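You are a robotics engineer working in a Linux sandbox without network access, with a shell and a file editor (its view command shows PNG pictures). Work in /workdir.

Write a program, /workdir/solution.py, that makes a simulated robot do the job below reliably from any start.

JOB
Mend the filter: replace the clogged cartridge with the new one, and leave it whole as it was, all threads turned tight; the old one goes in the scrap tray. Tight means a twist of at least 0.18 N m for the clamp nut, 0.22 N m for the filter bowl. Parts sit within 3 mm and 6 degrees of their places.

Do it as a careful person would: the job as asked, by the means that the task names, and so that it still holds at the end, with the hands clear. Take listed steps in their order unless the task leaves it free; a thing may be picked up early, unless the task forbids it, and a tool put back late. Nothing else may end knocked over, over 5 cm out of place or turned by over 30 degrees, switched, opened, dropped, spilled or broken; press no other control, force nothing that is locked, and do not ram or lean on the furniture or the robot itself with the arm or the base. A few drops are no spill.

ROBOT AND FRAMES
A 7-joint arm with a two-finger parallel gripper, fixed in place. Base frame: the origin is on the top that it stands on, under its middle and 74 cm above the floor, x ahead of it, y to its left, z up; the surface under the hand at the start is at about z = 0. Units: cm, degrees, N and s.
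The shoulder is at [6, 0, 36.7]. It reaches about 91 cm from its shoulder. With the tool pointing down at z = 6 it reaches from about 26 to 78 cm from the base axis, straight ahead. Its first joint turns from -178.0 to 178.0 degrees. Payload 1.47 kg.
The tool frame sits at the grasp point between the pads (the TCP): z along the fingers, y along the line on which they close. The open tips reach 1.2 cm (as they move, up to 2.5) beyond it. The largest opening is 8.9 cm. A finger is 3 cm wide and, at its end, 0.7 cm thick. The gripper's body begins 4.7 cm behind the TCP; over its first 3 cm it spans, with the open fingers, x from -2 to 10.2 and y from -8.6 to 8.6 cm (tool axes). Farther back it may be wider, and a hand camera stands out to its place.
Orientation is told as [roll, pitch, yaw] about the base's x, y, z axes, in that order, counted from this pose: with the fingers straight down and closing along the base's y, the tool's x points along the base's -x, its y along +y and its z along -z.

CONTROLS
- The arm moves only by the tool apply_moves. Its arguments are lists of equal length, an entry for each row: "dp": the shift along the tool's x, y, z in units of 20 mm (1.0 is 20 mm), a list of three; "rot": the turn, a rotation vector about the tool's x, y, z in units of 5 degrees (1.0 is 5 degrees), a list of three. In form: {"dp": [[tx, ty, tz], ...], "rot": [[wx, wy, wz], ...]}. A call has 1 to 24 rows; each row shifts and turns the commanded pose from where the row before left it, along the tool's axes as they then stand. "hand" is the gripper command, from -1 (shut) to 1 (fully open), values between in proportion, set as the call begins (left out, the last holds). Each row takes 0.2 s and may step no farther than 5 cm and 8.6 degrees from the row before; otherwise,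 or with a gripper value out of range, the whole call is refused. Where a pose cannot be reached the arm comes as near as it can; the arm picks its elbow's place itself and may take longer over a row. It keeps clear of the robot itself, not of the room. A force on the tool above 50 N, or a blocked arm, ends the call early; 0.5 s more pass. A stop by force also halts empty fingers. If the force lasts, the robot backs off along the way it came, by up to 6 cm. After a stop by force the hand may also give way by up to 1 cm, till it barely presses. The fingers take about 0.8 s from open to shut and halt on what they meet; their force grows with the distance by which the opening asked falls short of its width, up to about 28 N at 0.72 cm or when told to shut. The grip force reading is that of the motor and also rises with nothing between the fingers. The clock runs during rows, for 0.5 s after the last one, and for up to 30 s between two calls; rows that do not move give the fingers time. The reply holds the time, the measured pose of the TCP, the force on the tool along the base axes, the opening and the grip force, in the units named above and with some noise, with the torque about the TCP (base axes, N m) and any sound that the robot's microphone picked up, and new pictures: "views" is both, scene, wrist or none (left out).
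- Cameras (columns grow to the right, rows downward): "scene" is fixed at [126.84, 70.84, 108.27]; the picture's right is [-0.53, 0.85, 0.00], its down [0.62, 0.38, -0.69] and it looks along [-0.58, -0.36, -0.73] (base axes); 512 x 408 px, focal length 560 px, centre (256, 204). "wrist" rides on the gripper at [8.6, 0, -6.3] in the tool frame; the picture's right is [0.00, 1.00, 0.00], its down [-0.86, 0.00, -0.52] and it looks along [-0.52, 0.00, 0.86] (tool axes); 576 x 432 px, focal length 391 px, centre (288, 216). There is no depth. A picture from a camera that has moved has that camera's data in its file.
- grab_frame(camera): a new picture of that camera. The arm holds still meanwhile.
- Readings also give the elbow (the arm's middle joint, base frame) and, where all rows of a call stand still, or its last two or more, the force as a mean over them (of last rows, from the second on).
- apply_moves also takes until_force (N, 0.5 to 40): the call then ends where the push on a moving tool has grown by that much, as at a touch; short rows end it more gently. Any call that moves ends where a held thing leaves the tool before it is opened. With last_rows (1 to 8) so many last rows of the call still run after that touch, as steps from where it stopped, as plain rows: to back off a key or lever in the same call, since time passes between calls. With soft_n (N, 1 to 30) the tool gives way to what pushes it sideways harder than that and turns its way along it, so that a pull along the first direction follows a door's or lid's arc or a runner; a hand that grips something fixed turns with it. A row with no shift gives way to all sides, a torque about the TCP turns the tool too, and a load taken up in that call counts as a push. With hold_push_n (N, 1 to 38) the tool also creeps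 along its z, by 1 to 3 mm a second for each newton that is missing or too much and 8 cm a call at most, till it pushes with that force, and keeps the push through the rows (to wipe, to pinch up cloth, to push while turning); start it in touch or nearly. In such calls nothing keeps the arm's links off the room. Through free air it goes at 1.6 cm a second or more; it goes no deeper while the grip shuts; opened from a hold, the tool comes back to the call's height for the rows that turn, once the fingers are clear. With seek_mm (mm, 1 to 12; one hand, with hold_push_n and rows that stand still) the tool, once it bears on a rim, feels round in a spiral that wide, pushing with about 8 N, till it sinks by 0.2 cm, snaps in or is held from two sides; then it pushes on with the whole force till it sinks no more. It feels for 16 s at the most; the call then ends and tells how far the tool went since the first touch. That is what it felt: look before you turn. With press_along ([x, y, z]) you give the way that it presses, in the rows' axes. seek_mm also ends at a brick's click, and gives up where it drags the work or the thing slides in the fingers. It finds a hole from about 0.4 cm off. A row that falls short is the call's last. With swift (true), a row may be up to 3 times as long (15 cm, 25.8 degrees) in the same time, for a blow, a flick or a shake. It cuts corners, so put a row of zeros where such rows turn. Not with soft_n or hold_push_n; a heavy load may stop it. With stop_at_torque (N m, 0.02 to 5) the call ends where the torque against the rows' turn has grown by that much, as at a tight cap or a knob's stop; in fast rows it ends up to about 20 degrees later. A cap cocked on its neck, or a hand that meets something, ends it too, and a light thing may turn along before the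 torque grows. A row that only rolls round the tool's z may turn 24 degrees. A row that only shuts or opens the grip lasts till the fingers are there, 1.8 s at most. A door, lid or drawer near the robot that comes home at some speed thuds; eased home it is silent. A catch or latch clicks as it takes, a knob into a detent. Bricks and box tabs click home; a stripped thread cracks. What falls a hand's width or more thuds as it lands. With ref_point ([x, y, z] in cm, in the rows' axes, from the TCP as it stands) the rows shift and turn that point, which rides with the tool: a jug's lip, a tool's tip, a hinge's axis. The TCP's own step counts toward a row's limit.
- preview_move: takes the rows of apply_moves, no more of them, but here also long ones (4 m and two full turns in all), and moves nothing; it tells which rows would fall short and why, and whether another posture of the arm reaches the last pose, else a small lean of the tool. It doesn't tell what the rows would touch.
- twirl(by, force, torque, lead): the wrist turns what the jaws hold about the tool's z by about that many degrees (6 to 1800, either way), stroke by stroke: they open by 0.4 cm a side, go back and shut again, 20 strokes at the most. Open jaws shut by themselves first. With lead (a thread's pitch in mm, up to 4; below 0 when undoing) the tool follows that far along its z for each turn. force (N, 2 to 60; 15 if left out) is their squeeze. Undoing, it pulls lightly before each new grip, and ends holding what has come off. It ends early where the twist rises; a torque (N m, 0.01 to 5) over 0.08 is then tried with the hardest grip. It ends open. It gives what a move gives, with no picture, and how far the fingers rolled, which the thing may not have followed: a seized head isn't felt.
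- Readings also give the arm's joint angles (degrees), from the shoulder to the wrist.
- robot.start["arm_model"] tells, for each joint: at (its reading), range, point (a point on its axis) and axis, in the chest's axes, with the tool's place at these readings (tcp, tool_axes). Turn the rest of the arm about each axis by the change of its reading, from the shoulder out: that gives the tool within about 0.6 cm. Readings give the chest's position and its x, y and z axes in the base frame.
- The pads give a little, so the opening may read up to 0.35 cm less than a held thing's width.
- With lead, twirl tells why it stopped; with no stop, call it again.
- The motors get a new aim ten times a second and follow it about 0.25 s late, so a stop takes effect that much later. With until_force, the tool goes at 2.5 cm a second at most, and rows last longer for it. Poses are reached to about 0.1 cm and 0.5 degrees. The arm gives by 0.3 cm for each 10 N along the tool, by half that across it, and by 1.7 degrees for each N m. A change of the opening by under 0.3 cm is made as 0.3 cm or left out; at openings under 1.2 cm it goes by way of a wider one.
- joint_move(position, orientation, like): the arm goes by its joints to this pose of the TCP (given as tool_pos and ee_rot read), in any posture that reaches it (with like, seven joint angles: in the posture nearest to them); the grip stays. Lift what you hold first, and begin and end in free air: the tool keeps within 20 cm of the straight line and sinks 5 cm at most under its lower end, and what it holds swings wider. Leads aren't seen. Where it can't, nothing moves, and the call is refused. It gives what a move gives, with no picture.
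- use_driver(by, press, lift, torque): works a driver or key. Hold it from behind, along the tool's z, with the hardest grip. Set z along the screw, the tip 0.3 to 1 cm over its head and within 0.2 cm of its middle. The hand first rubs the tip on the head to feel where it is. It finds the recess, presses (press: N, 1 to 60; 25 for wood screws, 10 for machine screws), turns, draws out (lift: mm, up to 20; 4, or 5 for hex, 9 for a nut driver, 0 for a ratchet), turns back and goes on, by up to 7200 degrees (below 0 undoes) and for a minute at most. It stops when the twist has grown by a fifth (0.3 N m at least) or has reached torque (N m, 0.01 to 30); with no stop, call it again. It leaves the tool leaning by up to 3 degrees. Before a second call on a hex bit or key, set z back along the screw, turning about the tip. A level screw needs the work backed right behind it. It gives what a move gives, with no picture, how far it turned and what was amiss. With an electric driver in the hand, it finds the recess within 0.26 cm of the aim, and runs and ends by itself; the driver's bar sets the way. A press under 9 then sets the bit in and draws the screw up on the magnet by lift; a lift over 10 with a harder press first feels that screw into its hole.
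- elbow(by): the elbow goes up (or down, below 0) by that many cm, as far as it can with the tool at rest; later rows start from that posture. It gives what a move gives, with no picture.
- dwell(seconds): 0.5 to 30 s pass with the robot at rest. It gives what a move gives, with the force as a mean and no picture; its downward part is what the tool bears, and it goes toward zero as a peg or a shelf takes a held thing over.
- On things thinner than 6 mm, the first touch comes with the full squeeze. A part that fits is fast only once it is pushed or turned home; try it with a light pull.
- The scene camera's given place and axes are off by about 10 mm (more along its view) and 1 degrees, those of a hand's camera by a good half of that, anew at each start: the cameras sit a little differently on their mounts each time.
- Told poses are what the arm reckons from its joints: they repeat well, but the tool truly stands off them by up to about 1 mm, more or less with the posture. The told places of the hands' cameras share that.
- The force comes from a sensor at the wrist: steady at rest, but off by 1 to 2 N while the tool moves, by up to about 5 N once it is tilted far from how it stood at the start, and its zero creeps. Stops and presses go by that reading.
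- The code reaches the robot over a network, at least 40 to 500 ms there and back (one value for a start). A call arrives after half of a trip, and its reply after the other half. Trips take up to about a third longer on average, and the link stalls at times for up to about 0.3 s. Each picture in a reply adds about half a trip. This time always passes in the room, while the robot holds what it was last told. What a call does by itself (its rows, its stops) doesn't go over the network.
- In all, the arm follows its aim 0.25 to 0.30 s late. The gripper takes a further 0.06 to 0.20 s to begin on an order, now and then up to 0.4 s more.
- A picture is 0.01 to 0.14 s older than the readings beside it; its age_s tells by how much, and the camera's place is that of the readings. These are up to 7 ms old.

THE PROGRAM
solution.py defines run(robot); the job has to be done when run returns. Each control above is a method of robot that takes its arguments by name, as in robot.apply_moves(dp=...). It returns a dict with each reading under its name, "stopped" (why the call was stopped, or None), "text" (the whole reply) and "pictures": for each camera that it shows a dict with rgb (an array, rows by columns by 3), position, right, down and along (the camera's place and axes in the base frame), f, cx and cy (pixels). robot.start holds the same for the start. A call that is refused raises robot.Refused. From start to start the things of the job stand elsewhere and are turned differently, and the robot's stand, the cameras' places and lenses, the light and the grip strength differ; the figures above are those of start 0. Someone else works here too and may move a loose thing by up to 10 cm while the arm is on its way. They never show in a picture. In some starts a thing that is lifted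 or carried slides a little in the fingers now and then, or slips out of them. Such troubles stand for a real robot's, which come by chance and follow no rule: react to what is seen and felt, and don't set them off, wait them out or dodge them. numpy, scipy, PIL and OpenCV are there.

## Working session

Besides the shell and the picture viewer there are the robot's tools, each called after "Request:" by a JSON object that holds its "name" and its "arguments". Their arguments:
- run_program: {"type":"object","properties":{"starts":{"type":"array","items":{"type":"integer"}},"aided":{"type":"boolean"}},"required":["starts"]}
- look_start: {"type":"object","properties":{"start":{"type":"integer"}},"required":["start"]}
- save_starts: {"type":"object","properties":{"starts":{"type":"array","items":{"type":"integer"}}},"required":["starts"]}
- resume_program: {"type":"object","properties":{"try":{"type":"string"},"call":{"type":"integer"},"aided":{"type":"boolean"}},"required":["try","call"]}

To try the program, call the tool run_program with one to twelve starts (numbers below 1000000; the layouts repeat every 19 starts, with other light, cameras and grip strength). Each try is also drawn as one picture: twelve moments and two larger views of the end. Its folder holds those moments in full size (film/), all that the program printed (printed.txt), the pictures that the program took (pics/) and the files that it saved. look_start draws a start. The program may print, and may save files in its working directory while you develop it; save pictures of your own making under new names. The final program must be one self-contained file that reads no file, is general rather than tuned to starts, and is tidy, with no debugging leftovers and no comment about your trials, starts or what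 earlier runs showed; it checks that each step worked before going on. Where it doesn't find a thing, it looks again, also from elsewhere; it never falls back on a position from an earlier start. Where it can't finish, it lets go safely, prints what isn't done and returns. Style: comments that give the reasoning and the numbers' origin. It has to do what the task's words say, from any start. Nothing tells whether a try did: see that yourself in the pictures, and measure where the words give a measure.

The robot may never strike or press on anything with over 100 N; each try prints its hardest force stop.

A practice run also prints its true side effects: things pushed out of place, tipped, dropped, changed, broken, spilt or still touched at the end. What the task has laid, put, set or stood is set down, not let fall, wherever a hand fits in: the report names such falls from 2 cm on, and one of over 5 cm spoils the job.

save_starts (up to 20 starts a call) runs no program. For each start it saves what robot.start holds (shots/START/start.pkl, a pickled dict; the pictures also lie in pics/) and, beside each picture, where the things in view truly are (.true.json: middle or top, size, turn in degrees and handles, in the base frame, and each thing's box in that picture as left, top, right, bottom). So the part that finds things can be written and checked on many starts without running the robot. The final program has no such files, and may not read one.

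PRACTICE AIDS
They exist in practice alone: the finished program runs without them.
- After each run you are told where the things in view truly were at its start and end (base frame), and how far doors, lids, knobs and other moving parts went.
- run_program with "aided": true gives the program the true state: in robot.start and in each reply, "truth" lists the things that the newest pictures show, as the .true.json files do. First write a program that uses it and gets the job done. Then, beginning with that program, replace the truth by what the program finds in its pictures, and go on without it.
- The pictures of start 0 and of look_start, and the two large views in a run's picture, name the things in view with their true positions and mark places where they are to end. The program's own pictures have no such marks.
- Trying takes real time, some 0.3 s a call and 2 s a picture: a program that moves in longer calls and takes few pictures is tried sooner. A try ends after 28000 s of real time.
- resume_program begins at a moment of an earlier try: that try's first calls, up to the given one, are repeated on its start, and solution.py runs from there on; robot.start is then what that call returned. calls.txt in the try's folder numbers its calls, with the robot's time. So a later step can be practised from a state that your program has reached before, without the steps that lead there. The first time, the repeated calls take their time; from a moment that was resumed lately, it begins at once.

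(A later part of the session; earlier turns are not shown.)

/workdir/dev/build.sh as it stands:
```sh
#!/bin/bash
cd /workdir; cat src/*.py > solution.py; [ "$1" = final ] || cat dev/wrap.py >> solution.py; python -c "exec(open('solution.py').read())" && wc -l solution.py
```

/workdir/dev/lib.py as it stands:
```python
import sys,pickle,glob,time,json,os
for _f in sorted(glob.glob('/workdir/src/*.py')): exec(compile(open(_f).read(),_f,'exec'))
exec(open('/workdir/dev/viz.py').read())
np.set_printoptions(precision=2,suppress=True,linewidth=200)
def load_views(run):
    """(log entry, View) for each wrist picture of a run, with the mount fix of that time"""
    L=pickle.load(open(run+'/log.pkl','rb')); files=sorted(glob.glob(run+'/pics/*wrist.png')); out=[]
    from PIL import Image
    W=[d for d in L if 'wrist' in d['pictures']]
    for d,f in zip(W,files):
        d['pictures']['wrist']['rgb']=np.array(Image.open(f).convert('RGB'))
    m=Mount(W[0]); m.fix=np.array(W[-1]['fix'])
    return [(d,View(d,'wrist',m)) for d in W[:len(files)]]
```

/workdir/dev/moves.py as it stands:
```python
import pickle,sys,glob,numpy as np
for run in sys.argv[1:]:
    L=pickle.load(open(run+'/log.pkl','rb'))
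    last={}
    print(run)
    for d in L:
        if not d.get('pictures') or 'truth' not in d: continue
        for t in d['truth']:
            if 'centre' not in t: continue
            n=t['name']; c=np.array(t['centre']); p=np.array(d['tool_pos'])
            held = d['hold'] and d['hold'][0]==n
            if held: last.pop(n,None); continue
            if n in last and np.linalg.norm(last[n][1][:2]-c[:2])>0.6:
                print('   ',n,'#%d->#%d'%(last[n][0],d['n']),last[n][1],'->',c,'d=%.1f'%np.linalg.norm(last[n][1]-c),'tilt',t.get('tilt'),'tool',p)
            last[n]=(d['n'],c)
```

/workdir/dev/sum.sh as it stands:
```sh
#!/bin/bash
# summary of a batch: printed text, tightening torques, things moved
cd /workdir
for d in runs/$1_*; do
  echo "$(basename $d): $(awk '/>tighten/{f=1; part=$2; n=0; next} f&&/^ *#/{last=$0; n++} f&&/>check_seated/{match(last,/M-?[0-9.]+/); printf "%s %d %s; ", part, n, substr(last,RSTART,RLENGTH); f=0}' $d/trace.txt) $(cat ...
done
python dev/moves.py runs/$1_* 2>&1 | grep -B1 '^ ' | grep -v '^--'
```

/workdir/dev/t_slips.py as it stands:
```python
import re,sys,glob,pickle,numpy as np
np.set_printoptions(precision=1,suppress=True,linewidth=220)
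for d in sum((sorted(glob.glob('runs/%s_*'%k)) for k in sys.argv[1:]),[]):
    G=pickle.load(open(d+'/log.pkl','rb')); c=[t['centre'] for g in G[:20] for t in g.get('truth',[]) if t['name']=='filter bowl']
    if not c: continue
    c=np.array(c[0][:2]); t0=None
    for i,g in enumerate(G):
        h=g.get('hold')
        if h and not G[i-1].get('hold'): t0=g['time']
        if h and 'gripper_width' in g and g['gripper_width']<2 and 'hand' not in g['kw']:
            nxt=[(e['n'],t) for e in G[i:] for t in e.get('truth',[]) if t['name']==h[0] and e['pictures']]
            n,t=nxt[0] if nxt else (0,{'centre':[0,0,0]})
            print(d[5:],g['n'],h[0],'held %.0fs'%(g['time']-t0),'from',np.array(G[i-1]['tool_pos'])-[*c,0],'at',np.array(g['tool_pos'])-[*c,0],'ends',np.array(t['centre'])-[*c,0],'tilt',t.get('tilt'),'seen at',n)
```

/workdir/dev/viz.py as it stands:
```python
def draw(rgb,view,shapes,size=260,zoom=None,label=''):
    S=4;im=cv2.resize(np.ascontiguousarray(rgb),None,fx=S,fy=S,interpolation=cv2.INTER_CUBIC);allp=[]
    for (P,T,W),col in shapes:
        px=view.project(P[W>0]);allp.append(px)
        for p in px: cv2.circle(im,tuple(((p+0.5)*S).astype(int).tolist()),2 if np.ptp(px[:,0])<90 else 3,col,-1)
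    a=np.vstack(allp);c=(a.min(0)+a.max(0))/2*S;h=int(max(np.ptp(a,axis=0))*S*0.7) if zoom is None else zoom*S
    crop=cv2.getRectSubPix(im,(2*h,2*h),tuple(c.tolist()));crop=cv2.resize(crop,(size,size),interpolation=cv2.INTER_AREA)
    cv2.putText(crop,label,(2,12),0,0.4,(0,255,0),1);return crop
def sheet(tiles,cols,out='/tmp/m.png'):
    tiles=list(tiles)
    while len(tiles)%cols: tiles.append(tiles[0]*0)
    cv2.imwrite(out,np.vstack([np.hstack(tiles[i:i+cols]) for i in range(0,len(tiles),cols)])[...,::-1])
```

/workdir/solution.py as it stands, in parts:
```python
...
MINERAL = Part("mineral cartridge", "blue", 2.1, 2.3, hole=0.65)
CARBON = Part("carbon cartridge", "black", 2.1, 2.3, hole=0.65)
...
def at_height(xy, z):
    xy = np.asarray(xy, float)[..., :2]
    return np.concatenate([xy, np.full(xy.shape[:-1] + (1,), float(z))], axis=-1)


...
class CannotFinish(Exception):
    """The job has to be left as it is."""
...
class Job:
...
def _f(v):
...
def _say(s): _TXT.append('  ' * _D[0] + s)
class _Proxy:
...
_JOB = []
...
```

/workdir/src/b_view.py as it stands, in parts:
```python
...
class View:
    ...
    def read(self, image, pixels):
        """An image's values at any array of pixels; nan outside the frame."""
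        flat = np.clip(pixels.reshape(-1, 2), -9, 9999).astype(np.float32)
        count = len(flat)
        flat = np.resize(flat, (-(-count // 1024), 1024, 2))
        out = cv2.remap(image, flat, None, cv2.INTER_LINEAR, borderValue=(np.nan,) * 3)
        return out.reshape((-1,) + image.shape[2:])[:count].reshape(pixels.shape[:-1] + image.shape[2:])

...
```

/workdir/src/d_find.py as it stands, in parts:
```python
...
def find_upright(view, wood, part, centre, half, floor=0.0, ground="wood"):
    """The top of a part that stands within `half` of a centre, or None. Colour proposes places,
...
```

Request:
{"name": "run_program", "arguments": {"starts": [70,71,72,73,74,75,76,77,78,79,80,81], "aided": true}}

```text
start 70: the program ran to its end; ended at 1014 s after 413 calls; force stops 0; side effects: none; picture: runs/026_start70/film.png
truly, at the start (base frame, cm): new cartridge middle [72.4, 40.5, 1.2], turned -79.0 degrees; filter bowl middle [55.0, 29.5, 8.4], turned 180.0 degrees; scrap top [37.2, 36.4, 0.4], turned -143.0 degrees; leaflet middle [54.5, 4.2, 13.3], turned 167.0 degrees
truly, at the end (base frame, cm): filter bowl middle [55.0, 29.5, 8.4], turned -110.0 degrees; clogged cartridge middle [37.3, 36.4, 1.6], turned 153.0 degrees; scrap top [37.2, 36.4, 0.4], turned -143.0 degrees; leaflet middle [54.5, 4.2, 13.3], turned 167.0 degrees; scrap tray middle [37.2, 36.4, 1.1], turned -143.0 degrees

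start 71: the program ran to its end; ended at 919 s after 392 calls; force stops 0; side effects: none; picture: runs/026_start71/film.png
truly, at the start (base frame, cm): new cartridge middle [24.0, 33.7, 1.2], turned 99.0 degrees; filter bowl middle [14.5, 40.0, 8.4], turned 90.0 degrees; scrap top [24.3, 68.5, 0.4], turned 61.0 degrees; leaflet middle [-13.1, 52.4, 13.3], turned 87.0 degrees
truly, at the end (base frame, cm): filter bowl middle [14.5, 40.0, 8.4], turned -168.0 degrees; clogged cartridge middle [23.6, 66.7, 1.6], turned 87.0 degrees; scrap top [24.3, 68.5, 0.4], turned 61.0 degrees; leaflet middle [-13.1, 52.4, 13.3], turned 87.0 degrees; scrap tray middle [24.3, 68.5, 1.1], turned 61.0 degrees

start 72: the program ran to its end; ended at 1018 s after 414 calls; force stops 0; side effects: none; picture: runs/026_start72/film.png
truly, at the start (base frame, cm): new cartridge middle [11.0, -57.1, 1.2], turned 119.0 degrees; filter bowl middle [19.5, -50.0, 8.4], turned 90.0 degrees; scrap top [15.4, -17.5, 0.4], turned 115.0 degrees; leaflet middle [-7.9, -39.8, 13.3], turned 81.0 degrees
truly, at the end (base frame, cm): filter bowl middle [19.5, -50.0, 8.4], turned 177.0 degrees; clogged cartridge middle [16.0, -19.3, 1.6], turned 162.0 degrees; scrap top [15.4, -17.5, 0.4], turned 115.0 degrees; leaflet middle [-7.9, -39.8, 13.3], turned 81.0 degrees; scrap tray middle [15.4, -17.5, 1.1], turned 115.0 degrees

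start 73: the program ran to its end; ended at 990 s after 419 calls; force stops 0; side effects: none; picture: runs/026_start73/film.png
truly, at the start (base frame, cm): new cartridge middle [63.1, 11.5, 1.2], turned -119.0 degrees; filter bowl middle [50.0, 19.5, 8.4], turned 180.0 degrees; scrap top [31.4, 20.6, 0.4], turned 168.0 degrees; leaflet middle [53.2, -8.0, 13.3], turned -168.0 degrees; scrap tray middle [31.4, 20.6, 1.1], turned 168.0 degrees
truly, at the end (base frame, cm): filter bowl middle [50.0, 19.5, 8.4], turned -96.0 degrees; clogged cartridge middle [31.4, 20.7, 1.6], turned 180.0 degrees; scrap top [31.4, 20.6, 0.4], turned 168.0 degrees; leaflet middle [53.2, -8.0, 13.3], turned -168.0 degrees; scrap tray middle [31.4, 20.6, 1.1], turned 168.0 degrees

start 74: the program ran to its end; ended at 874 s after 393 calls; force stops 0; side effects: none; picture: runs/026_start74/film.png
truly, at the start (base frame, cm): new cartridge middle [52.6, 12.4, 1.2], turned 50.0 degrees; filter bowl middle [45.0, 24.5, 8.4], turned 180.0 degrees; scrap top [25.6, 32.6, 0.4], turned -176.0 degrees; scrap tray middle [25.6, 32.6, 1.1], turned -176.0 degrees
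truly, at the end (base frame, cm): filter bowl middle [45.0, 24.5, 8.4], turned -92.0 degrees; clogged cartridge middle [25.5, 32.8, 1.6], turned -153.0 degrees; scrap top [25.6, 32.6, 0.4], turned -176.0 degrees; scrap tray middle [25.6, 32.6, 1.1], turned -176.0 degrees; leaflet middle [46.0, -9.5, 13.3], turned 177.0 degrees

start 75: the program ran to its end; ended at 926 s after 410 calls; force stops 0; side effects: none; picture: runs/026_start75/film.png
truly, at the start (base frame, cm): new cartridge middle [64.2, 40.3, 1.2], turned -175.0 degrees; filter bowl middle [45.0, 29.5, 8.4], turned 180.0 degrees; scrap top [9.9, 30.0, 0.4], turned 154.0 degrees; leaflet middle [53.3, 2.9, 13.3], turned -168.0 degrees
truly, at the end (base frame, cm): filter bowl middle [45.0, 29.5, 8.4], turned -93.0 degrees; clogged cartridge middle [9.7, 29.9, 1.6], turned -118.0 degrees; scrap top [9.9, 30.0, 0.4], turned 154.0 degrees; leaflet middle [53.3, 2.9, 13.3], turned -168.0 degrees

start 76: the program ran to its end; ended at 1170 s after 454 calls; force stops 0; side effects: none; picture: runs/026_start76/film.png
truly, at the start (base frame, cm): new cartridge middle [73.0, 33.3, 1.2], turned 83.0 degrees; filter bowl middle [55.0, 29.5, 8.4], turned 180.0 degrees; scrap top [21.7, 28.1, 0.4], turned -176.0 degrees; leaflet middle [63.1, -1.5, 13.3], turned 162.0 degrees
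truly, at the end (base frame, cm): filter bowl middle [55.0, 29.5, 8.4], turned -94.0 degrees; clogged cartridge middle [21.8, 28.0, 1.6], turned 60.0 degrees; scrap top [21.7, 28.1, 0.4], turned -176.0 degrees; leaflet middle [63.1, -1.5, 13.3], turned 162.0 degrees; scrap tray middle [21.7, 28.1, 1.1], turned -176.0 degrees
Trying again: the mineral cartridge slipped out of the fingers

start 77: the program ran to its end; ended at 1013 s after 431 calls; force stops 0; side effects: none; picture: runs/026_start77/film.png
truly, at the start (base frame, cm): new cartridge middle [41.7, -69.3, 1.2], turned 47.0 degrees; filter bowl middle [29.5, -45.0, 8.4], turned 90.0 degrees; scrap top [36.6, -11.2, 0.4], turned 98.0 degrees; leaflet middle [3.3, -44.2, 13.3], turned 77.0 degrees
truly, at the end (base frame, cm): filter bowl middle [29.5, -45.0, 8.4], turned 180.0 degrees; clogged cartridge middle [36.4, -11.0, 1.6], turned 162.0 degrees; scrap top [36.6, -11.2, 0.4], turned 98.0 degrees; leaflet middle [3.3, -44.2, 13.3], turned 77.0 degrees
Trying again: the mineral cartridge slipped out of the fingers

start 78: the program ran to its end; ended at 922 s after 386 calls; force stops 0; side effects: none; picture: runs/026_start78/film.png
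truly, at the start (base frame, cm): new cartridge middle [-0.4, -23.7, 1.2], turned -162.0 degrees; filter bowl middle [35.0, -29.5, 8.4], turned 0.0 degrees; scrap top [70.5, -26.3, 0.4], turned -1.0 degrees; leaflet middle [47.2, 3.0, 13.3], turned -16.0 degrees
truly, at the end (base frame, cm): filter bowl middle [35.0, -29.5, 8.4], turned 85.0 degrees; clogged cartridge middle [69.9, -26.0, 1.6], turned -21.0 degrees; scrap top [70.5, -26.3, 0.4], turned -1.0 degrees; leaflet middle [47.2, 3.0, 13.3], turned -16.0 degrees

start 79: the program ran to its end; ended at 951 s after 398 calls; force stops 0; side effects: none; picture: runs/026_start79/film.png
truly, at the start (base frame, cm): new cartridge middle [69.2, 22.5, 1.2], turned 72.0 degrees; filter bowl middle [55.0, 29.5, 8.4], turned 180.0 degrees; scrap top [22.5, 18.6, 0.4], turned -147.0 degrees; leaflet middle [63.8, 3.1, 13.3], turned -173.0 degrees; scrap tray middle [22.5, 18.6, 1.1], turned -147.0 degrees
truly, at the end (base frame, cm): filter bowl middle [55.0, 29.5, 8.4], turned -94.0 degrees; clogged cartridge middle [22.5, 18.7, 1.6], turned -162.0 degrees; scrap top [22.5, 18.6, 0.4], turned -147.0 degrees; leaflet middle [63.8, 3.1, 13.3], turned -173.0 degrees

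start 80: the program ran to its end; ended at 1019 s after 387 calls; force stops 0; side effects: none; picture: runs/026_start80/film.png
truly, at the start (base frame, cm): new cartridge middle [59.3, 33.5, 1.2], turned 149.0 degrees; filter bowl middle [50.0, 29.5, 8.4], turned 180.0 degrees; scrap top [27.7, 27.8, 0.4], turned 146.0 degrees; scrap tray middle [27.7, 27.8, 1.1], turned 146.0 degrees
truly, at the end (base frame, cm): filter bowl middle [50.0, 29.5, 8.4], turned -93.0 degrees; clogged cartridge middle [27.5, 27.8, 1.6], turned -100.0 degrees; scrap top [27.7, 27.8, 0.4], turned 146.0 degrees; leaflet middle [62.9, 4.4, 13.3], turned -160.0 degrees; scrap tray middle [27.7, 27.8, 1.1], turned 146.0 degrees

start 81: the program ran to its end; ended at 938 s after 440 calls; force stops 0; side effects: none; picture: runs/026_start81/film.png
truly, at the start (base frame, cm): new cartridge middle [50.3, 32.9, 1.2], turned -139.0 degrees; filter bowl middle [50.0, 19.5, 8.4], turned 180.0 degrees; scrap top [31.6, 22.1, 0.4], turned 149.0 degrees; leaflet middle [50.1, -1.8, 13.3], turned 166.0 degrees; scrap tray middle [31.6, 22.1, 1.1], turned 149.0 degrees
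truly, at the end (base frame, cm): filter bowl middle [50.0, 19.5, 8.4], turned -97.0 degrees; clogged cartridge middle [31.8, 22.2, 1.6], turned -164.0 degrees; scrap top [31.6, 22.1, 0.4], turned 149.0 degrees; leaflet middle [50.1, -1.8, 13.3], turned 166.0 degrees; scrap tray middle [31.6, 22.1, 1.1], turned 149.0 degrees
```

```bash
cd /workdir && dev/sum.sh 026 | cut -c1-200; python dev/t_slips.py 026; grep -c ">search" runs/026_*/trace.txt | grep -v ":2$"; grep -c "find_upright.*None" runs/026_*/trace.txt | tr '\n' ' ' | sed 's/runs.026_start//g; s/.trace.txt//g'
```

```text
026_start70: nut 5 M0.30; bowl 2 M0.39;   0 thuds
026_start71: nut 2 M0.30; bowl 4 M0.36;   0 thuds
026_start72: nut 6 M0.32; bowl 3 M0.39;   0 thuds
026_start73: nut 9 M0.34; bowl 2 M0.39;   0 thuds
026_start74: nut 2 M0.34; bowl 2 M0.39;   0 thuds
026_start75: nut 2 M0.28; bowl 2 M0.37;   0 thuds
026_start76: nut 4 M0.35; bowl 3 M0.37;  Trying again: the mineral cartridge slipped out of the fingers| 0 thuds
026_start77: nut 4 M0.34; bowl 2 M0.38;  Trying again: the mineral cartridge slipped out of the fingers| 0 thuds
026_start78: nut 4 M0.32; bowl 2 M0.39;   0 thuds
026_start79: nut 2 M0.31; bowl 4 M0.39;   0 thuds
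026_start80: nut 3 M0.32; bowl 3 M0.38;   0 thuds
026_start81: nut 3 M0.32; bowl 2 M0.40;   0 thuds
runs/026_start74
    new cartridge #235->#238 [52.6 12.4  1.2] -> [55.6  5.8  1.2] d=7.2 tilt 0 tool [52.59 12.37  7.36]
runs/026_start77
    mineral cartridge #310->#318 [ 19.5 -63.1   1.2] -> [ 21.5 -61.2   1.2] d=2.8 tilt 0 tool [ 24.12 -56.47  17.3 ]
runs/026_start80
    carbon cartridge #246->#249 [17.5 39.9  1.2] -> [22.1 42.   1.2] d=5.1 tilt 0 tool [17.4  39.92  7.28]
runs/026_start81
    filter bowl #398->#401 [66.9 18.5  5. ] -> [68.3 26.3  5. ] d=7.9 tilt 0 tool [66.95 18.45 14.87]
026_start76 199 mineral cartridge held 8s from [ 0.  -0.2 18.4] at [-16.5  -9.6   7.3] ends [-15.4  -9.9   1.2] tilt 0 seen at 204
026_start77 313 mineral cartridge held 2s from [-10.  -18.1   5.7] at [ -5.4 -11.5  10.5] ends [ -8.  -16.2   1.2] tilt 0 seen at 318
70:3 71:2 72:4 73:9 74:0 75:2 76:6 77:3 78:3 79:5 80:1 81:11 
```

```bash
cd /workdir && cat > dev/drop.py <<'EOF'

# ======================= development only: let cartridges fall, to practise the recovery =======================
_rng = np.random.default_rng()
_plain = _Proxy.__getattr__
_drops = [0, 0]
def _dropping(s, name):
    call = _plain(s, name)
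    if name != 'apply_moves': return call
    def g(**kw):
        h = _JOB[0].arm.hold; n = len(kw['dp'])
        if h and h.part in (CARBON, MINERAL) and n >= 5 and set(kw) == {'dp', 'rot'} and _drops[1] < 2 and _rng.random() < 0.6:
            k = int(_rng.integers(1, n - 2)); _drops[1] += 1
            call(dp=kw['dp'][:k], rot=kw['rot'][:k])
            o = call(dp=kw['dp'][k:k + 2], rot=kw['rot'][k:k + 2], hand=0.1)
            at = np.array(o['tool_pos']) - at_height(_JOB[0].room.centre, 0)
            call(dp=[[0, 0, 0]] * 8, rot=[[0, 0, 0]] * 8)
            o = call(dp=[[0, 0, 0]] * 2, rot=[[0, 0, 0]] * 2, hand=-1.0, views='both')
            t = [t for t in o['truth'] if t['name'] == h.part.name]
            _say('DROP %s at %s -> %s' % (h.part.name[:7], _f(at), (_f(np.array(t[0]['centre']) - at_height(_JOB[0].room.centre, 0)), t[0].get('tilt')) if t else 'unseen'))
            return o
        return call(**kw)
    return g
_Proxy.__getattr__ = _dropping
_shift = Job.shift
def _shift2(s, *a): _drops[1] = 0; return _shift(s, *a)
Job.shift = _shift2
def _stop(s, z): raise CannotFinish('(test ends)')
Job.screw_on = _stop
EOF
dev/build.sh && cat dev/drop.py >> solution.py && python -c "
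import pickle;L=pickle.load(open('runs/026_start72/log.pkl','rb'));print([t for g in L for t in g.get('truth',[]) if 'mineral' in t['name']][5])"
```

```text
1546 solution.py
{'name': 'mineral cartridge', 'centre': [19.5, -50.0, 10.1], 'size': [4.2, 4.2, 2.3], 'yaw': 90.0, 'tilt': 0, 'foot_top_z': [9.0, 11.3]}
```

Request:
{"name": "run_program", "arguments": {"starts": [1,2,3,4,5,6,8,9,10,11,14,15], "aided": true}}

```text
start 1: the program ran to its end; ended at 783 s after 414 calls; force stops 0; side effects: none; picture: runs/027_start1/film.png
truly, at the start (base frame, cm): new cartridge middle [41.7, -69.3, 1.2], turned 47.0 degrees; filter bowl middle [29.5, -45.0, 8.4], turned 90.0 degrees; scrap top [36.6, -11.2, 0.4], turned 98.0 degrees; scrap tray middle [36.6, -11.2, 1.1], turned 98.0 degrees
truly, at the end (base frame, cm): new cartridge middle [29.5, -45.1, 5.6], turned -31.0 degrees; carbon cartridge middle [9.3, -78.6, 2.1], turned 68.0 degrees; mineral cartridge middle [19.4, -63.0, 1.2], turned 180.0 degrees; clamp nut middle [40.4, -54.4, 0.7], turned -148.0 degrees; filter bowl middle [38.9, -31.5, 5.0], turned 55.0 degrees; clogged cartridge middle [36.4, -11.2, 1.6], turned 162.0 degrees; scrap top [36.6, -11.2, 0.4], turned 98.0 degrees; leaflet middle [3.3, -44.2, 13.3], turned 77.0 degrees
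Trying again: the carbon cartridge slipped out of the fingers
Trying again: the carbon cartridge slipped out of the fingers
Trying again: the carbon cartridge slipped out of the fingers
Trying again: the carbon cartridge slipped out of the fingers
Stopped: the carbon cartridge was not found
Not done, or not confirmed: carbon cartridge, clamp nut, filter bowl, mineral cartridge

start 2: the program ran to its end; ended at 685 s after 384 calls; force stops 0; side effects: none; picture: runs/027_start2/film.png
truly, at the start (base frame, cm): new cartridge middle [-0.4, -23.7, 1.2], turned -162.0 degrees; filter bowl middle [35.0, -29.5, 8.4], turned 0.0 degrees; scrap top [70.5, -26.3, 0.4], turned -1.0 degrees; leaflet middle [47.2, 3.0, 13.3], turned -16.0 degrees
truly, at the end (base frame, cm): new cartridge middle [35.1, -29.6, 5.6], turned -74.0 degrees; carbon cartridge middle [35.0, -29.5, 7.9], turned -1.0 degrees; mineral cartridge middle [35.0, -29.5, 10.2], turned 0.0 degrees; clamp nut middle [49.4, -30.6, 0.7], turned 142.0 degrees; filter bowl middle [18.9, -33.5, 5.0], turned -77.0 degrees; clogged cartridge middle [69.9, -25.9, 1.6], turned -22.0 degrees; scrap tray middle [70.5, -26.3, 1.1], turned -1.0 degrees; leaflet middle [47.2, 3.0, 13.3], turned -16.0 degrees
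Trying again: the carbon cartridge slipped out of the fingers
Trying again: the carbon cartridge slipped out of the fingers
Trying again: the carbon cartridge slipped out of the fingers
Stopped: (test ends)
Not done, or not confirmed: clamp nut, filter bowl

start 3: the program ran to its end; ended at 849 s after 473 calls; force stops 0; side effects: none; picture: runs/027_start3/film.png
truly, at the start (base frame, cm): new cartridge middle [69.2, 22.5, 1.2], turned 72.0 degrees; filter bowl middle [55.0, 29.5, 8.4], turned 180.0 degrees; scrap top [22.5, 18.6, 0.4], turned -147.0 degrees; leaflet middle [63.8, 3.1, 13.3], turned -173.0 degrees
truly, at the end (base frame, cm): new cartridge middle [55.0, 29.5, 5.6], turned -42.0 degrees; carbon cartridge middle [55.1, 29.5, 7.9], turned 91.0 degrees; mineral cartridge middle [55.1, 29.5, 10.2], turned -165.0 degrees; clamp nut middle [40.6, 28.6, 0.7], turned -46.0 degrees; filter bowl middle [21.1, 39.6, 5.0], turned 151.0 degrees; clogged cartridge middle [22.6, 18.5, 1.6], turned -179.0 degrees; scrap top [22.5, 18.6, 0.4], turned -147.0 degrees; scrap tray middle [22.5, 18.6, 1.1], turned -147.0 degrees; leaflet middle [63.8, 3.1, 13.3], turned -173.0 degrees
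Trying again: the mineral cartridge slipped out of the fingers
Trying again: the mineral cartridge slipped out of the fingers
Trying again: the carbon cartridge slipped out of the fingers
Trying again: the carbon cartridge slipped out of the fingers
Trying again: the carbon cartridge slipped out of the fingers
Trying again: the bowl stands in the hand's way
Stopped: (test ends)
Not done, or not confirmed: clamp nut, filter bowl

start 4: the program ran to its end; ended at 838 s after 392 calls; force stops 0; side effects: none; picture: runs/027_start4/film.png
truly, at the start (base frame, cm): new cartridge middle [59.3, 33.5, 1.2], turned 149.0 degrees; filter bowl middle [50.0, 29.5, 8.4], turned 180.0 degrees; scrap top [27.7, 27.8, 0.4], turned 146.0 degrees; scrap tray middle [27.7, 27.8, 1.1], turned 146.0 degrees
truly, at the end (base frame, cm): new cartridge middle [50.0, 29.5, 5.6], turned 150.0 degrees; carbon cartridge middle [30.2, 35.3, 1.2], turned -34.0 degrees; mineral cartridge middle [65.0, 26.0, 1.2], turned 28.0 degrees; clamp nut middle [39.0, 38.9, 0.7], turned -4.0 degrees; filter bowl middle [39.0, 17.0, 5.0], turned -166.0 degrees; clogged cartridge middle [27.8, 27.7, 1.6], turned -87.0 degrees; scrap top [27.6, 27.7, 0.4], turned 146.0 degrees; leaflet middle [62.9, 4.4, 13.3], turned -160.0 degrees
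Trying again: the mineral cartridge slipped out of the fingers
Trying again: the carbon cartridge slipped out of the fingers
Trying again: the carbon cartridge slipped out of the fingers
Trying again: the carbon cartridge slipped out of the fingers
Trying again: the carbon cartridge slipped out of the fingers
Stopped: the carbon cartridge was not found
Not done, or not confirmed: carbon cartridge, clamp nut, filter bowl, mineral cartridge

start 5: the program ran to its end; ended at 816 s after 469 calls; force stops 0; side effects: sf carbon on the floor; picture: runs/027_start5/film.png
truly, at the start (base frame, cm): new cartridge middle [50.3, 32.9, 1.2], turned -139.0 degrees; filter bowl middle [50.0, 19.5, 8.4], turned 180.0 degrees; scrap top [31.6, 22.1, 0.4], turned 149.0 degrees; scrap tray middle [31.6, 22.1, 1.1], turned 149.0 degrees
truly, at the end (base frame, cm): new cartridge middle [50.0, 19.5, 5.6], turned 134.0 degrees; mineral cartridge middle [59.0, 30.6, 1.2], turned 170.0 degrees; clamp nut middle [41.9, 31.4, 0.7], turned -46.0 degrees; filter bowl middle [66.4, 18.0, 5.0], turned 119.0 degrees; clogged cartridge middle [31.5, 21.9, 1.6], turned -165.0 degrees; scrap top [31.5, 22.0, 0.4], turned 149.0 degrees; leaflet middle [50.1, -1.8, 13.3], turned 166.0 degrees
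Trying again: the mineral cartridge slipped out of the fingers
Trying again: the mineral cartridge slipped out of the fingers
Trying again: the carbon cartridge slipped out of the fingers
Trying again: the carbon cartridge slipped out of the fingers
Trying again: the carbon cartridge slipped out of the fingers
Trying again: the carbon cartridge slipped out of the fingers
Stopped: the carbon cartridge was not found
Not done, or not confirmed: carbon cartridge, clamp nut, filter bowl, mineral cartridge

start 6: the program ran to its end; ended at 725 s after 413 calls; force stops 0; side effects: none; picture: runs/027_start6/film.png
truly, at the start (base frame, cm): new cartridge middle [65.1, -15.3, 1.2], turned 66.0 degrees; filter bowl middle [52.7, -10.9, 8.4], turned 135.0 degrees; scrap top [29.5, 14.6, 0.4], turned 138.0 degrees; leaflet middle [41.2, -40.2, 13.3], turned 122.0 degrees
truly, at the end (base frame, cm): new cartridge middle [52.6, -11.0, 5.6], turned 53.0 degrees; carbon cartridge middle [52.6, -11.0, 7.9], turned 78.0 degrees; mineral cartridge middle [52.8, -11.0, 10.2], turned 102.0 degrees; clamp nut middle [56.1, -25.5, 0.7], turned -152.0 degrees; filter bowl middle [36.5, -6.5, 5.0], turned 142.0 degrees; clogged cartridge middle [29.5, 14.5, 1.6], turned 135.0 degrees; scrap top [29.6, 14.6, 0.4], turned 138.0 degrees; leaflet middle [41.2, -40.2, 13.3], turned 122.0 degrees
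Trying again: the mineral cartridge slipped out of the fingers
Trying again: the carbon cartridge slipped out of the fingers
Trying again: the mineral cartridge slipped out of the fingers
Trying again: the mineral cartridge slipped out of the fingers
Stopped: (test ends)
Not done, or not confirmed: clamp nut, filter bowl

start 8: the program ran to its end; ended at 875 s after 491 calls; force stops 0; side effects: none; picture: runs/027_start8/film.png
truly, at the start (base frame, cm): new cartridge middle [64.4, 34.3, 1.2], turned -83.0 degrees; filter bowl middle [55.0, 24.5, 8.4], turned 180.0 degrees; scrap top [20.8, 25.5, 0.4], turned 149.0 degrees; scrap tray middle [20.8, 25.5, 1.1], turned 149.0 degrees
truly, at the end (base frame, cm): new cartridge middle [55.0, 24.4, 5.6], turned -86.0 degrees; carbon cartridge middle [55.0, 24.4, 7.9], turned 41.0 degrees; mineral cartridge middle [55.0, 24.4, 10.2], turned 121.0 degrees; clamp nut middle [66.5, 15.5, 0.7], turned -46.0 degrees; filter bowl middle [41.1, 15.5, 5.0], turned 169.0 degrees; clogged cartridge middle [20.8, 25.5, 1.6], turned -161.0 degrees; scrap top [20.8, 25.5, 0.4], turned 149.0 degrees; leaflet middle [57.6, -6.2, 13.3], turned 177.0 degrees
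Trying again: the mineral cartridge slipped out of the fingers
Trying again: the mineral cartridge slipped out of the fingers
Trying again: the carbon cartridge slipped out of the fingers
Trying again: the carbon cartridge slipped out of the fingers
Trying again: the carbon cartridge slipped out of the fingers
Trying again: the mineral cartridge slipped out of the fingers
Trying again: the mineral cartridge slipped out of the fingers
Stopped: (test ends)
Not done, or not confirmed: clamp nut, filter bowl

start 9: the program ran to its end; ended at 755 s after 397 calls; force stops 0; side effects: none; picture: runs/027_start9/film.png
truly, at the start (base frame, cm): new cartridge middle [53.7, 44.1, 1.2], turned 158.0 degrees; filter bowl middle [50.0, 29.5, 8.4], turned 180.0 degrees; scrap top [28.0, 17.5, 0.4], turned -164.0 degrees; scrap tray middle [28.0, 17.5, 1.1], turned -164.0 degrees; leaflet middle [56.6, -4.7, 13.3], turned 172.0 degrees
truly, at the end (base frame, cm): new cartridge middle [49.9, 29.5, 5.6], turned 133.0 degrees; carbon cartridge middle [62.5, 24.5, 2.1], turned 44.0 degrees; mineral cartridge middle [43.5, 17.0, 1.2], turned -59.0 degrees; clamp nut middle [37.1, 36.0, 0.7], turned 41.0 degrees; filter bowl middle [65.8, 21.8, 5.0], turned 119.0 degrees; clogged cartridge middle [28.0, 17.5, 1.6], turned -160.0 degrees; scrap top [28.0, 17.5, 0.4], turned -164.0 degrees; leaflet middle [56.6, -4.7, 13.3], turned 172.0 degrees
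Trying again: the mineral cartridge slipped out of the fingers
Trying again: the mineral cartridge slipped out of the fingers
Trying again: the carbon cartridge slipped out of the fingers
Trying again: the carbon cartridge slipped out of the fingers
Trying again: the carbon cartridge slipped out of the fingers
Stopped: the carbon cartridge was not found
Not done, or not confirmed: carbon cartridge, clamp nut, filter bowl, mineral cartridge

start 10: the program ran to its end; ended at 950 s after 507 calls; force stops 0; side effects: none; picture: runs/027_start10/film.png
truly, at the start (base frame, cm): new cartridge middle [62.2, 34.7, 1.2], turned 7.0 degrees; filter bowl middle [50.0, 24.5, 8.4], turned 180.0 degrees; scrap top [31.5, 16.8, 0.4], turned -166.0 degrees; scrap tray middle [31.5, 16.8, 1.1], turned -166.0 degrees; leaflet middle [43.0, -9.5, 13.3], turned -165.0 degrees
truly, at the end (base frame, cm): new cartridge middle [50.0, 24.4, 5.6], turned -30.0 degrees; carbon cartridge middle [50.0, 24.4, 7.9], turned 114.0 degrees; mineral cartridge middle [44.7, 31.1, 1.2], turned 179.0 degrees; clamp nut middle [36.3, 31.5, 0.7], turned 18.0 degrees; filter bowl middle [65.9, 13.0, 5.0], turned 109.0 degrees; clogged cartridge middle [31.5, 16.7, 1.6], turned 108.0 degrees; scrap top [31.5, 16.8, 0.4], turned -166.0 degrees; scrap tray middle [31.5, 16.8, 1.1], turned -166.0 degrees
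Trying again: the mineral cartridge slipped out of the fingers
Trying again: the mineral cartridge slipped out of the fingers
Trying again: the carbon cartridge slipped out of the fingers
Trying again: the carbon cartridge slipped out of the fingers
Trying again: the carbon cartridge slipped out of the fingers
Trying again: the carbon cartridge slipped out of the fingers
Trying again: the mineral cartridge slipped out of the fingers
Stopped: the mineral cartridge could not be picked up
Not done, or not confirmed: clamp nut, filter bowl, mineral cartridge

start 11: the program ran to its end; ended at 595 s after 235 calls; force stops 0; side effects: none; picture: runs/027_start11/film.png
truly, at the start (base frame, cm): new cartridge middle [52.0, 5.3, 1.2], turned -48.0 degrees; filter bowl middle [55.0, -9.5, 8.4], turned 0.0 degrees; scrap top [73.3, -1.5, 0.4], turned 0.0 degrees
truly, at the end (base frame, cm): new cartridge middle [52.0, 5.3, 1.2], turned -48.0 degrees; carbon cartridge middle [55.0, -9.5, 7.9], turned 0.0 degrees; mineral cartridge middle [46.3, 2.1, 2.1], turned 56.0 degrees; clamp nut middle [68.0, -16.0, 0.7], turned -127.0 degrees; filter bowl middle [39.0, -14.0, 5.0], turned -65.0 degrees; clogged cartridge middle [55.0, -9.5, 5.6], turned 0.0 degrees; scrap top [73.3, -1.5, 0.4], turned 0.0 degrees
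Trying again: the mineral cartridge slipped out of the fingers
Stopped: the mineral cartridge is not where it seems to be
Not done, or not confirmed: clamp nut, clogged cartridge, filter bowl, mineral cartridge, new cartridge

start 14: the program ran to its end; ended at 814 s after 393 calls; force stops 0; side effects: none; picture: runs/027_start14/film.png
truly, at the start (base frame, cm): new cartridge middle [24.0, 33.7, 1.2], turned 99.0 degrees; filter bowl middle [14.5, 40.0, 8.4], turned 90.0 degrees; scrap top [24.3, 68.5, 0.4], turned 61.0 degrees; leaflet middle [-13.1, 52.4, 13.3], turned 87.0 degrees
truly, at the end (base frame, cm): new cartridge middle [14.5, 39.9, 5.6], turned -124.0 degrees; carbon cartridge middle [14.5, 40.1, 7.9], turned 123.0 degrees; mineral cartridge middle [14.5, 40.1, 10.2], turned 94.0 degrees; clamp nut middle [25.6, 50.5, 0.7], turned 160.0 degrees; filter bowl middle [8.5, 55.5, 5.0], turned 5.0 degrees; clogged cartridge middle [23.8, 66.6, 1.6], turned 29.0 degrees; scrap top [24.3, 68.5, 0.4], turned 61.0 degrees; scrap tray middle [24.3, 68.5, 1.1], turned 61.0 degrees; leaflet middle [-13.1, 52.4, 13.3], turned 87.0 degrees
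Trying again: the carbon cartridge slipped out of the fingers
Trying again: the carbon cartridge slipped out of the fingers
Trying again: the mineral cartridge slipped out of the fingers
Stopped: (test ends)
Not done, or not confirmed: clamp nut, filter bowl

start 15: the program ran to its end; ended at 544 s after 280 calls; force stops 0; side effects: none; picture: runs/027_start15/film.png
truly, at the start (base frame, cm): new cartridge middle [11.0, -57.1, 1.2], turned 119.0 degrees; filter bowl middle [19.5, -50.0, 8.4], turned 90.0 degrees; scrap top [15.4, -17.5, 0.4], turned 115.0 degrees; scrap tray middle [15.4, -17.5, 1.1], turned 115.0 degrees
truly, at the end (base frame, cm): new cartridge middle [11.0, -57.1, 1.2], turned 119.0 degrees; carbon cartridge middle [16.9, -63.0, 1.2], turned 115.0 degrees; mineral cartridge middle [6.4, -65.0, 1.2], turned -82.0 degrees; clamp nut middle [30.5, -59.5, 0.7], turned -145.0 degrees; filter bowl middle [27.4, -35.4, 5.0], turned 52.0 degrees; clogged cartridge middle [16.3, -19.2, 1.6], turned 148.0 degrees; scrap top [15.4, -17.5, 0.4], turned 115.0 degrees; leaflet middle [-7.9, -39.8, 13.3], turned 81.0 degrees
Trying again: the mineral cartridge slipped out of the fingers
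Trying again: the arm did not get to where it was sent
Trying again: the arm did not get to where it was sent
Trying again: the arm did not get to where it was sent
Trying again: the arm did not get to where it was sent
Trying again: the arm did not get to where it was sent
Trying again: the arm did not get to where it was sent
Trying again: the arm did not get to where it was sent
Stopped: the new cartridge could not be put in its place
Not done, or not confirmed: carbon cartridge, clamp nut, filter bowl, mineral cartridge, new cartridge
```

```bash
cd /workdir && for d in runs/027_*; do echo "$d $(grep Stopped $d/printed.txt)"; grep -h DROP $d/trace.txt | sed 's/^ */   /'; done
```

```text
runs/027_start1 Stopped: the carbon cartridge was not found
   DROP carbon  at [-0.00 0.05 15.45] -> ('[0.07 -0.00 7.90]', 0)
   DROP carbon  at [-8.90 -9.44 15.69] -> ('[-10.53 3.00 1.20]', 0)
   DROP carbon  at [-5.76 -6.59 24.75] -> ('[-9.43 -7.00 1.20]', 180)
   DROP carbon  at [-1.73 -1.75 18.60] -> ('[-20.13 -33.60 2.10]', 90)
runs/027_start10 Stopped: the mineral cartridge could not be picked up
   DROP mineral at [-12.36 5.98 12.53] -> ('[-10.19 7.27 1.20]', 180)
   DROP mineral at [-20.23 7.86 6.99] -> ('[-17.79 7.77 1.20]', 180)
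   DROP carbon  at [-0.75 -3.71 19.78] -> ('[-4.59 -21.13 1.20]', 0)
   DROP carbon  at [-4.29 -14.73 21.93] -> ('[-4.99 -12.93 1.20]', 0)
   DROP carbon  at [-2.81 -10.03 14.25] -> ('[-1.09 -11.73 1.20]', 180)
   DROP carbon  at [-1.06 -11.68 23.67] -> ('[4.11 -13.93 1.20]', 0)
   DROP mineral at [-7.30 3.98 18.58] -> ('[-5.29 6.67 1.20]', 0)
runs/027_start11 Stopped: the mineral cartridge is not where it seems to be
   DROP mineral at [-11.33 13.55 23.00] -> ('[-8.66 11.52 2.10]', 90)
runs/027_start14 Stopped: (test ends)
   DROP carbon  at [-0.02 -0.09 13.90] -> ('[0.04 -0.06 7.90]', 0)
   DROP carbon  at [-0.03 0.03 12.97] -> ('[0.04 -0.06 7.90]', 0)
   DROP mineral at [-9.63 -5.77 11.08] -> ('[-10.66 -5.96 1.20]', 0)
runs/027_start15 Stopped: the new cartridge could not be put in its place
   DROP mineral at [-0.90 -8.50 18.63] -> ('[-11.92 -21.97 1.20]', 0)
runs/027_start2 Stopped: (test ends)
   DROP carbon  at [-0.04 -0.00 14.91] -> ('[-0.04 -0.04 7.90]', 0)
   DROP carbon  at [0.01 -0.10 13.96] -> ('[-0.04 -0.04 7.90]', 0)
   DROP carbon  at [-2.11 12.01 12.10] -> ('[-3.04 13.86 1.20]', 0)
runs/027_start3 Stopped: (test ends)
   DROP mineral at [-0.05 -0.04 16.51] -> ('[0.03 0.10 10.20]', 0)
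   DROP mineral at [-0.01 0.03 15.53] -> ('[0.03 0.10 10.20]', 0)
   DROP carbon  at [-23.70 8.22 24.55] -> ('[-27.37 9.20 1.20]', 0)
   DROP carbon  at [-29.91 9.69 15.08] -> ('[-25.57 12.10 1.20]', 0)
   DROP carbon  at [-12.47 7.50 15.17] -> ('[-12.47 9.90 1.20]', 180)
runs/027_start4 Stopped: the carbon cartridge was not found
   DROP mineral at [12.92 -2.68 11.13] -> ('[11.88 -2.26 1.20]', 0)
   DROP carbon  at [0.05 0.03 17.44] -> ('[-0.02 -0.06 7.90]', 0)
   DROP carbon  at [0.05 0.04 13.78] -> ('[-0.02 0.04 7.90]', 0)
   DROP carbon  at [-24.76 10.87 8.62] -> ('[-29.52 11.34 1.20]', 0)
   DROP carbon  at [-2.01 1.55 18.55] -> ('[-19.82 5.84 1.20]', 180)
runs/027_start5 Stopped: the carbon cartridge was not found
   DROP mineral at [-0.00 -0.02 16.52] -> ('[-0.04 0.02 10.20]', 0)
   DROP mineral at [0.09 -0.05 17.57] -> ('[-0.04 0.02 10.20]', 0)
   DROP carbon  at [-0.00 0.01 14.82] -> ('[0.06 -0.08 7.90]', 0)
   DROP carbon  at [-6.17 5.34 18.57] -> ('[-7.94 5.22 1.20]', 180)
   DROP carbon  at [13.75 -0.97 24.78] -> ('[17.46 9.62 1.20]', 0)
   DROP carbon  at [1.72 1.03 21.96] -> unseen
runs/027_start6 Stopped: (test ends)
   DROP mineral at [-0.00 0.01 15.60] -> ('[-0.05 -0.01 10.20]', 0)
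   DROP carbon  at [5.22 -10.78 13.40] -> ('[2.85 -18.51 1.20]', 180)
   DROP mineral at [0.33 10.85 16.34] -> ('[0.75 12.09 1.20]', 0)
   DROP mineral at [0.51 4.52 18.57] -> ('[-8.15 23.69 1.20]', 0)
runs/027_start8 Stopped: (test ends)
   DROP mineral at [-0.04 0.07 16.51] -> ('[0.05 0.07 10.20]', 0)
   DROP mineral at [0.03 0.10 14.51] -> ('[0.15 0.07 10.20]', 0)
   DROP carbon  at [-11.47 7.31 21.35] -> ('[-11.05 4.87 1.20]', 180)
   DROP carbon  at [-9.45 6.47 15.08] -> ('[-13.35 1.17 1.20]', 0)
   DROP carbon  at [-10.74 1.14 18.06] -> ('[-12.65 0.97 1.20]', 0)
   DROP mineral at [-0.89 1.17 18.51] -> ('[-5.85 16.67 1.20]', 180)
   DROP mineral at [-2.02 7.82 18.62] -> ('[-5.05 12.47 1.20]', 180)
runs/027_start9 Stopped: the carbon cartridge was not found
   DROP mineral at [0.07 -0.01 16.56] -> ('[-0.01 0.09 10.20]', 0)
   DROP mineral at [-2.96 -6.74 18.53] -> ('[-4.11 -15.41 1.20]', 0)
   DROP carbon  at [-0.01 0.05 16.44] -> ('[-0.01 0.09 7.90]', 0)
   DROP carbon  at [-0.04 0.01 14.84] -> ('[-0.01 -0.01 7.90]', 0)
   DROP carbon  at [7.78 -2.91 24.55] -> ('[12.49 -4.91 2.10]', 90)
```

```bash
cd /workdir && f=runs/027_start15/trace.txt; n=$(grep -n "did not get" $f | head -1 | cut -d: -f1); sed -n "$((n-14)),$((n+8))p" $f | cut -c1-200; echo; f=runs/027_start10/trace.txt; n=$(grep -n "DROP" $f | tail -1 | cut -d: -f1); sed -n "$((n)),$((n+34))p" $f | cut -c1-160; echo;  f=runs/027_start11/trace.txt; n=$(grep -n "DROP" $f | tail -1 | cut -d: -f1); sed -n "$((n)),$((n+40))p" $f | grep "find_\|>" | cut -c1-160
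```

```text
    #252 16 until_force=5 t506 p[16.47 -19.30 4.12] r[0.00 -0.10] J7 23 w4.04 g28 F[-0.10 0.10 1.00] M-0.01 STOP stopped in row 7: the force on the tool changed by as much as was aske 
    #253 11 until_force=5 t507 p[16.42 -19.34 4.12] r[-0.20 0.00] J7 22 w4.04 g28 F[0.10 -0.30 0.20] M-0.01 STOP stopped in row 3: the force on the tool changed by as much as was aske 
    #254 3 hand=0.30 t508 p[16.42 -19.34 4.11] r[-0.20 0.00] J7 22 w5.80 g0 F[-0.10 -0.20 -0.30] M-0.01  
    #255 3  t510 p[16.37 -19.30 7.77] r[-0.10 0.30] J7 90 w5.80 g0 F[-0.20 -0.20 -0.30] M-0.01  
  #256 3 hand=1.00 t512 p[16.39 -19.31 7.75] r[0.40 0.20] J7 91 w8.88 g0 F[-0.20 -0.20 -0.20] M-0.01  
  #257 3  t514 p[16.43 -19.36 13.73] r[-0.30 0.20] J7 114 w8.88 g0 F[-0.10 -0.10 -0.40] M-0.01  
  #258 1 views=wrist t514 p[16.41 -19.37 13.72] r[-0.30 0.10] J7 114 w8.88 g0 F[-0.20 -0.10 -0.40] M-0.01  
     T clogged c[16.30 -19.20 1.60] tilt 0 z[0.40 2.70] inhand [-0.22 0.02 10.97]
     T scrap c[15.40 -17.50 1.10] tilt 0 z[0.00 2.20] inhand [-2.07 -0.49 11.52]
  =find_upright(clogged) [16.36 -19.32 2.70]
>pick  new
  #259 3 hand=0.60 t516 p[16.41 -19.37 13.71] r[-0.30 0.10] J7 114 w7.08 g0 F[-0.20 -0.10 -0.40] M-0.01  
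  >locate  new
    #260 14  t520 p[11.87 -54.93 17.91] r[-0.10 0.00] J7 176 w7.08 g0 F[-0.10 0.00 -0.40] M-0.02  
    !! locate Mishap('the arm did not get to where it was sent')
  !! pick Mishap('the arm did not get to where it was sent')
>recover  new 6.70
  #261 3 hand=0.60 t521 p[11.89 -54.93 17.97] r[-0.20 0.10] J7 175 w7.08 g0 F[-0.20 0.10 0.00] M-0.01  
  #262 2  t522 p[11.89 -54.82 19.93] r[-0.20 0.20] J7 176 w7.08 g0 F[-0.30 -0.10 -0.40] M-0.01  
>pick  new
  #263 3 hand=0.60 t524 p[11.88 -54.82 19.92] r[-0.20 0.20] J7 176 w7.08 g0 F[-0.30 -0.20 -0.40] M-0.01  
  >locate  new
    #264 2  t525 p[11.88 -54.82 19.92] r[-0.20 0.20] J7 176 w7.08 g0 F[-0.20 -0.10 -0.30] M-0.02  

    DROP mineral at [-7.30 3.98 18.58] -> ('[-5.29 6.67 1.20]', 0)
    !! line_up Mishap('the mineral cartridge slipped out of the fingers')
  !! slide_on Mishap('the mineral cartridge slipped out of the fingers')
>recover  mineral 11.30
  #445 3 hand=0.60 t847 p[42.67 28.42 18.54] r[-0.30 -0.10] J7 25 w7.12 g0 F[0.10 0.40 0.30] M0.01  
  #446 2  t848 p[42.70 28.44 20.51] r[0.20 0.00] J7 24 w7.12 g0 F[0.10 0.40 0.50] M0.00  
>pick  mineral
  #447 3 hand=0.60 t849 p[42.70 28.43 20.47] r[0.20 0.00] J7 24 w7.12 g0 F[0.20 0.40 0.70] M0.00  
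  >locate  mineral
    #448 20  t854 p[42.72 28.42 17.30] r[0.00 0.10] J7 -94 w7.12 g0 F[0.30 0.30 0.50] M0.01  
    #449 1 views=wrist t855 p[42.69 28.43 17.29] r[0.00 0.10] J7 -94 w7.12 g0 F[0.10 0.40 0.50] M0.01  
    =find_upright(mineral) [44.71 31.13 2.30]
  >bowl_stayed  P([44.71 31.13 2.75] -90 0) [..38]
  >close_in  mineral P([44.71 31.13 2.75] -90 0) True
    #450 5  t857 p[44.69 31.15 17.32] r[-0.10 0.30] J7 -67 w7.12 g0 F[0.10 0.40 0.60] M0.03  
    #451 5  t859 p[44.70 31.09 7.27] r[0.10 -0.20] J7 -58 w7.12 g0 F[0.20 0.40 0.70] M0.01  
    #452 1 views=wrist t860 p[44.69 31.06 7.30] r[0.20 -0.20] J7 -58 w7.12 g0 F[0.30 0.30 0.60] M0.01  
       T mineral c[44.70 31.10 1.20] tilt 0 z[0.00 2.30] inhand [0.04 0.02 4.95]
    =find_upright(mineral) None
  >locate  mineral
    #453 4  t862 p[44.76 31.14 17.33] r[-0.30 -0.20] J7 -67 w7.12 g0 F[0.20 0.30 0.50] M0.01  
    #454 1 views=wrist t863 p[44.78 31.17 17.30] r[-0.40 -0.20] J7 -67 w7.12 g0 F[0.00 0.40 0.50] M0.00  
       T mineral c[44.70 31.10 1.20] tilt 0 z[0.00 2.30] inhand [0.05 -0.00 14.95]
    =find_upright(mineral) None
    >search  mineral
      #455 15  t867 p[49.96 24.37 36.92] r[-0.30 0.00] J7 4 w7.12 g0 F[0.10 0.30 0.50] M0.01  
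      #456 1 views=wrist t868 p[49.96 24.40 36.93] r[-0.20 0.00] J7 4 w7.12 g0 F[0.30 0.50 0.40] M0.01  
         T new c[50.00 24.40 5.60] tilt 0 z[4.40 6.70] inhand [0.03 0.12 30.18]
         T carbon c[50.00 24.40 7.90] tilt 0 z[6.70 9.00] inhand [0.03 0.12 27.88]
      =find_upright(mineral) [44.74 31.24 2.30]
    #457 15  t872 p[44.80 31.27 17.31] r[0.00 0.20] J7 -67 w7.12 g0 F[0.00 0.20 0.60] M-0.01  
    #458 1 views=wrist t873 p[44.83 31.29 17.31] r[0.00 0.20] J7 -67 w7.12 g0 F[0.10 0.30 0.30] M0.00  
       T mineral c[44.70 31.10 1.20] tilt 0 z[0.00 2.30] inhand [-0.12 -0.22 14.96]
    =find_upright(mineral) [44.69 31.15 2.30]
  >bowl_stayed  P([44.69 31.15 2.75] -90 0) [..38]

  DROP mineral at [-11.33 13.55 23.00] -> ('[-8.66 11.52 2.10]', 90)
>recover  mineral 11.30
>pick  mineral
  >locate  mineral
    =find_upright(mineral) None
    >search  mineral
      =find_upright(mineral) [46.08 2.49 2.30]
    =find_upright(mineral) None
    >search  mineral
      =find_upright(mineral) None
      =find_upright(mineral) None
```

```bash
cd /workdir && cat > /tmp/t8.py <<'EOF'
exec(open('/workdir/dev/lib.py').read())
P={'carbon cartridge':CARBON,'mineral cartridge':MINERAL}
T={}
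for run in ('027_start10','027_start8'):
  for d,v in load_views('runs/'+run):
    if not d['hold'] and 7<v.tool[2]<7.6:
      for t in d['truth']:
        if t['name'] in P and np.linalg.norm(np.array(t['centre'][:2])-v.tool[:2])<1:
            T.setdefault((t['name'],t['tilt']),[]).append(draw(d['pictures']['wrist']['rgb'],v,[((np.array([at_height(t['centre'],1.5)]*2)+[[0,0,0],[.01,0,0]],None,np.ones(2)),(0,255,0))],size=300,zoom=90,label='%s %s %s'%(run[4:],t['name'][:7],t['tilt'])))
sheet([x for k in sorted(T) for x in (T[k][0],T[k][-1])],4,'/tmp/a.png')
EOF
python /tmp/t8.py
```

```text
(no output)
```

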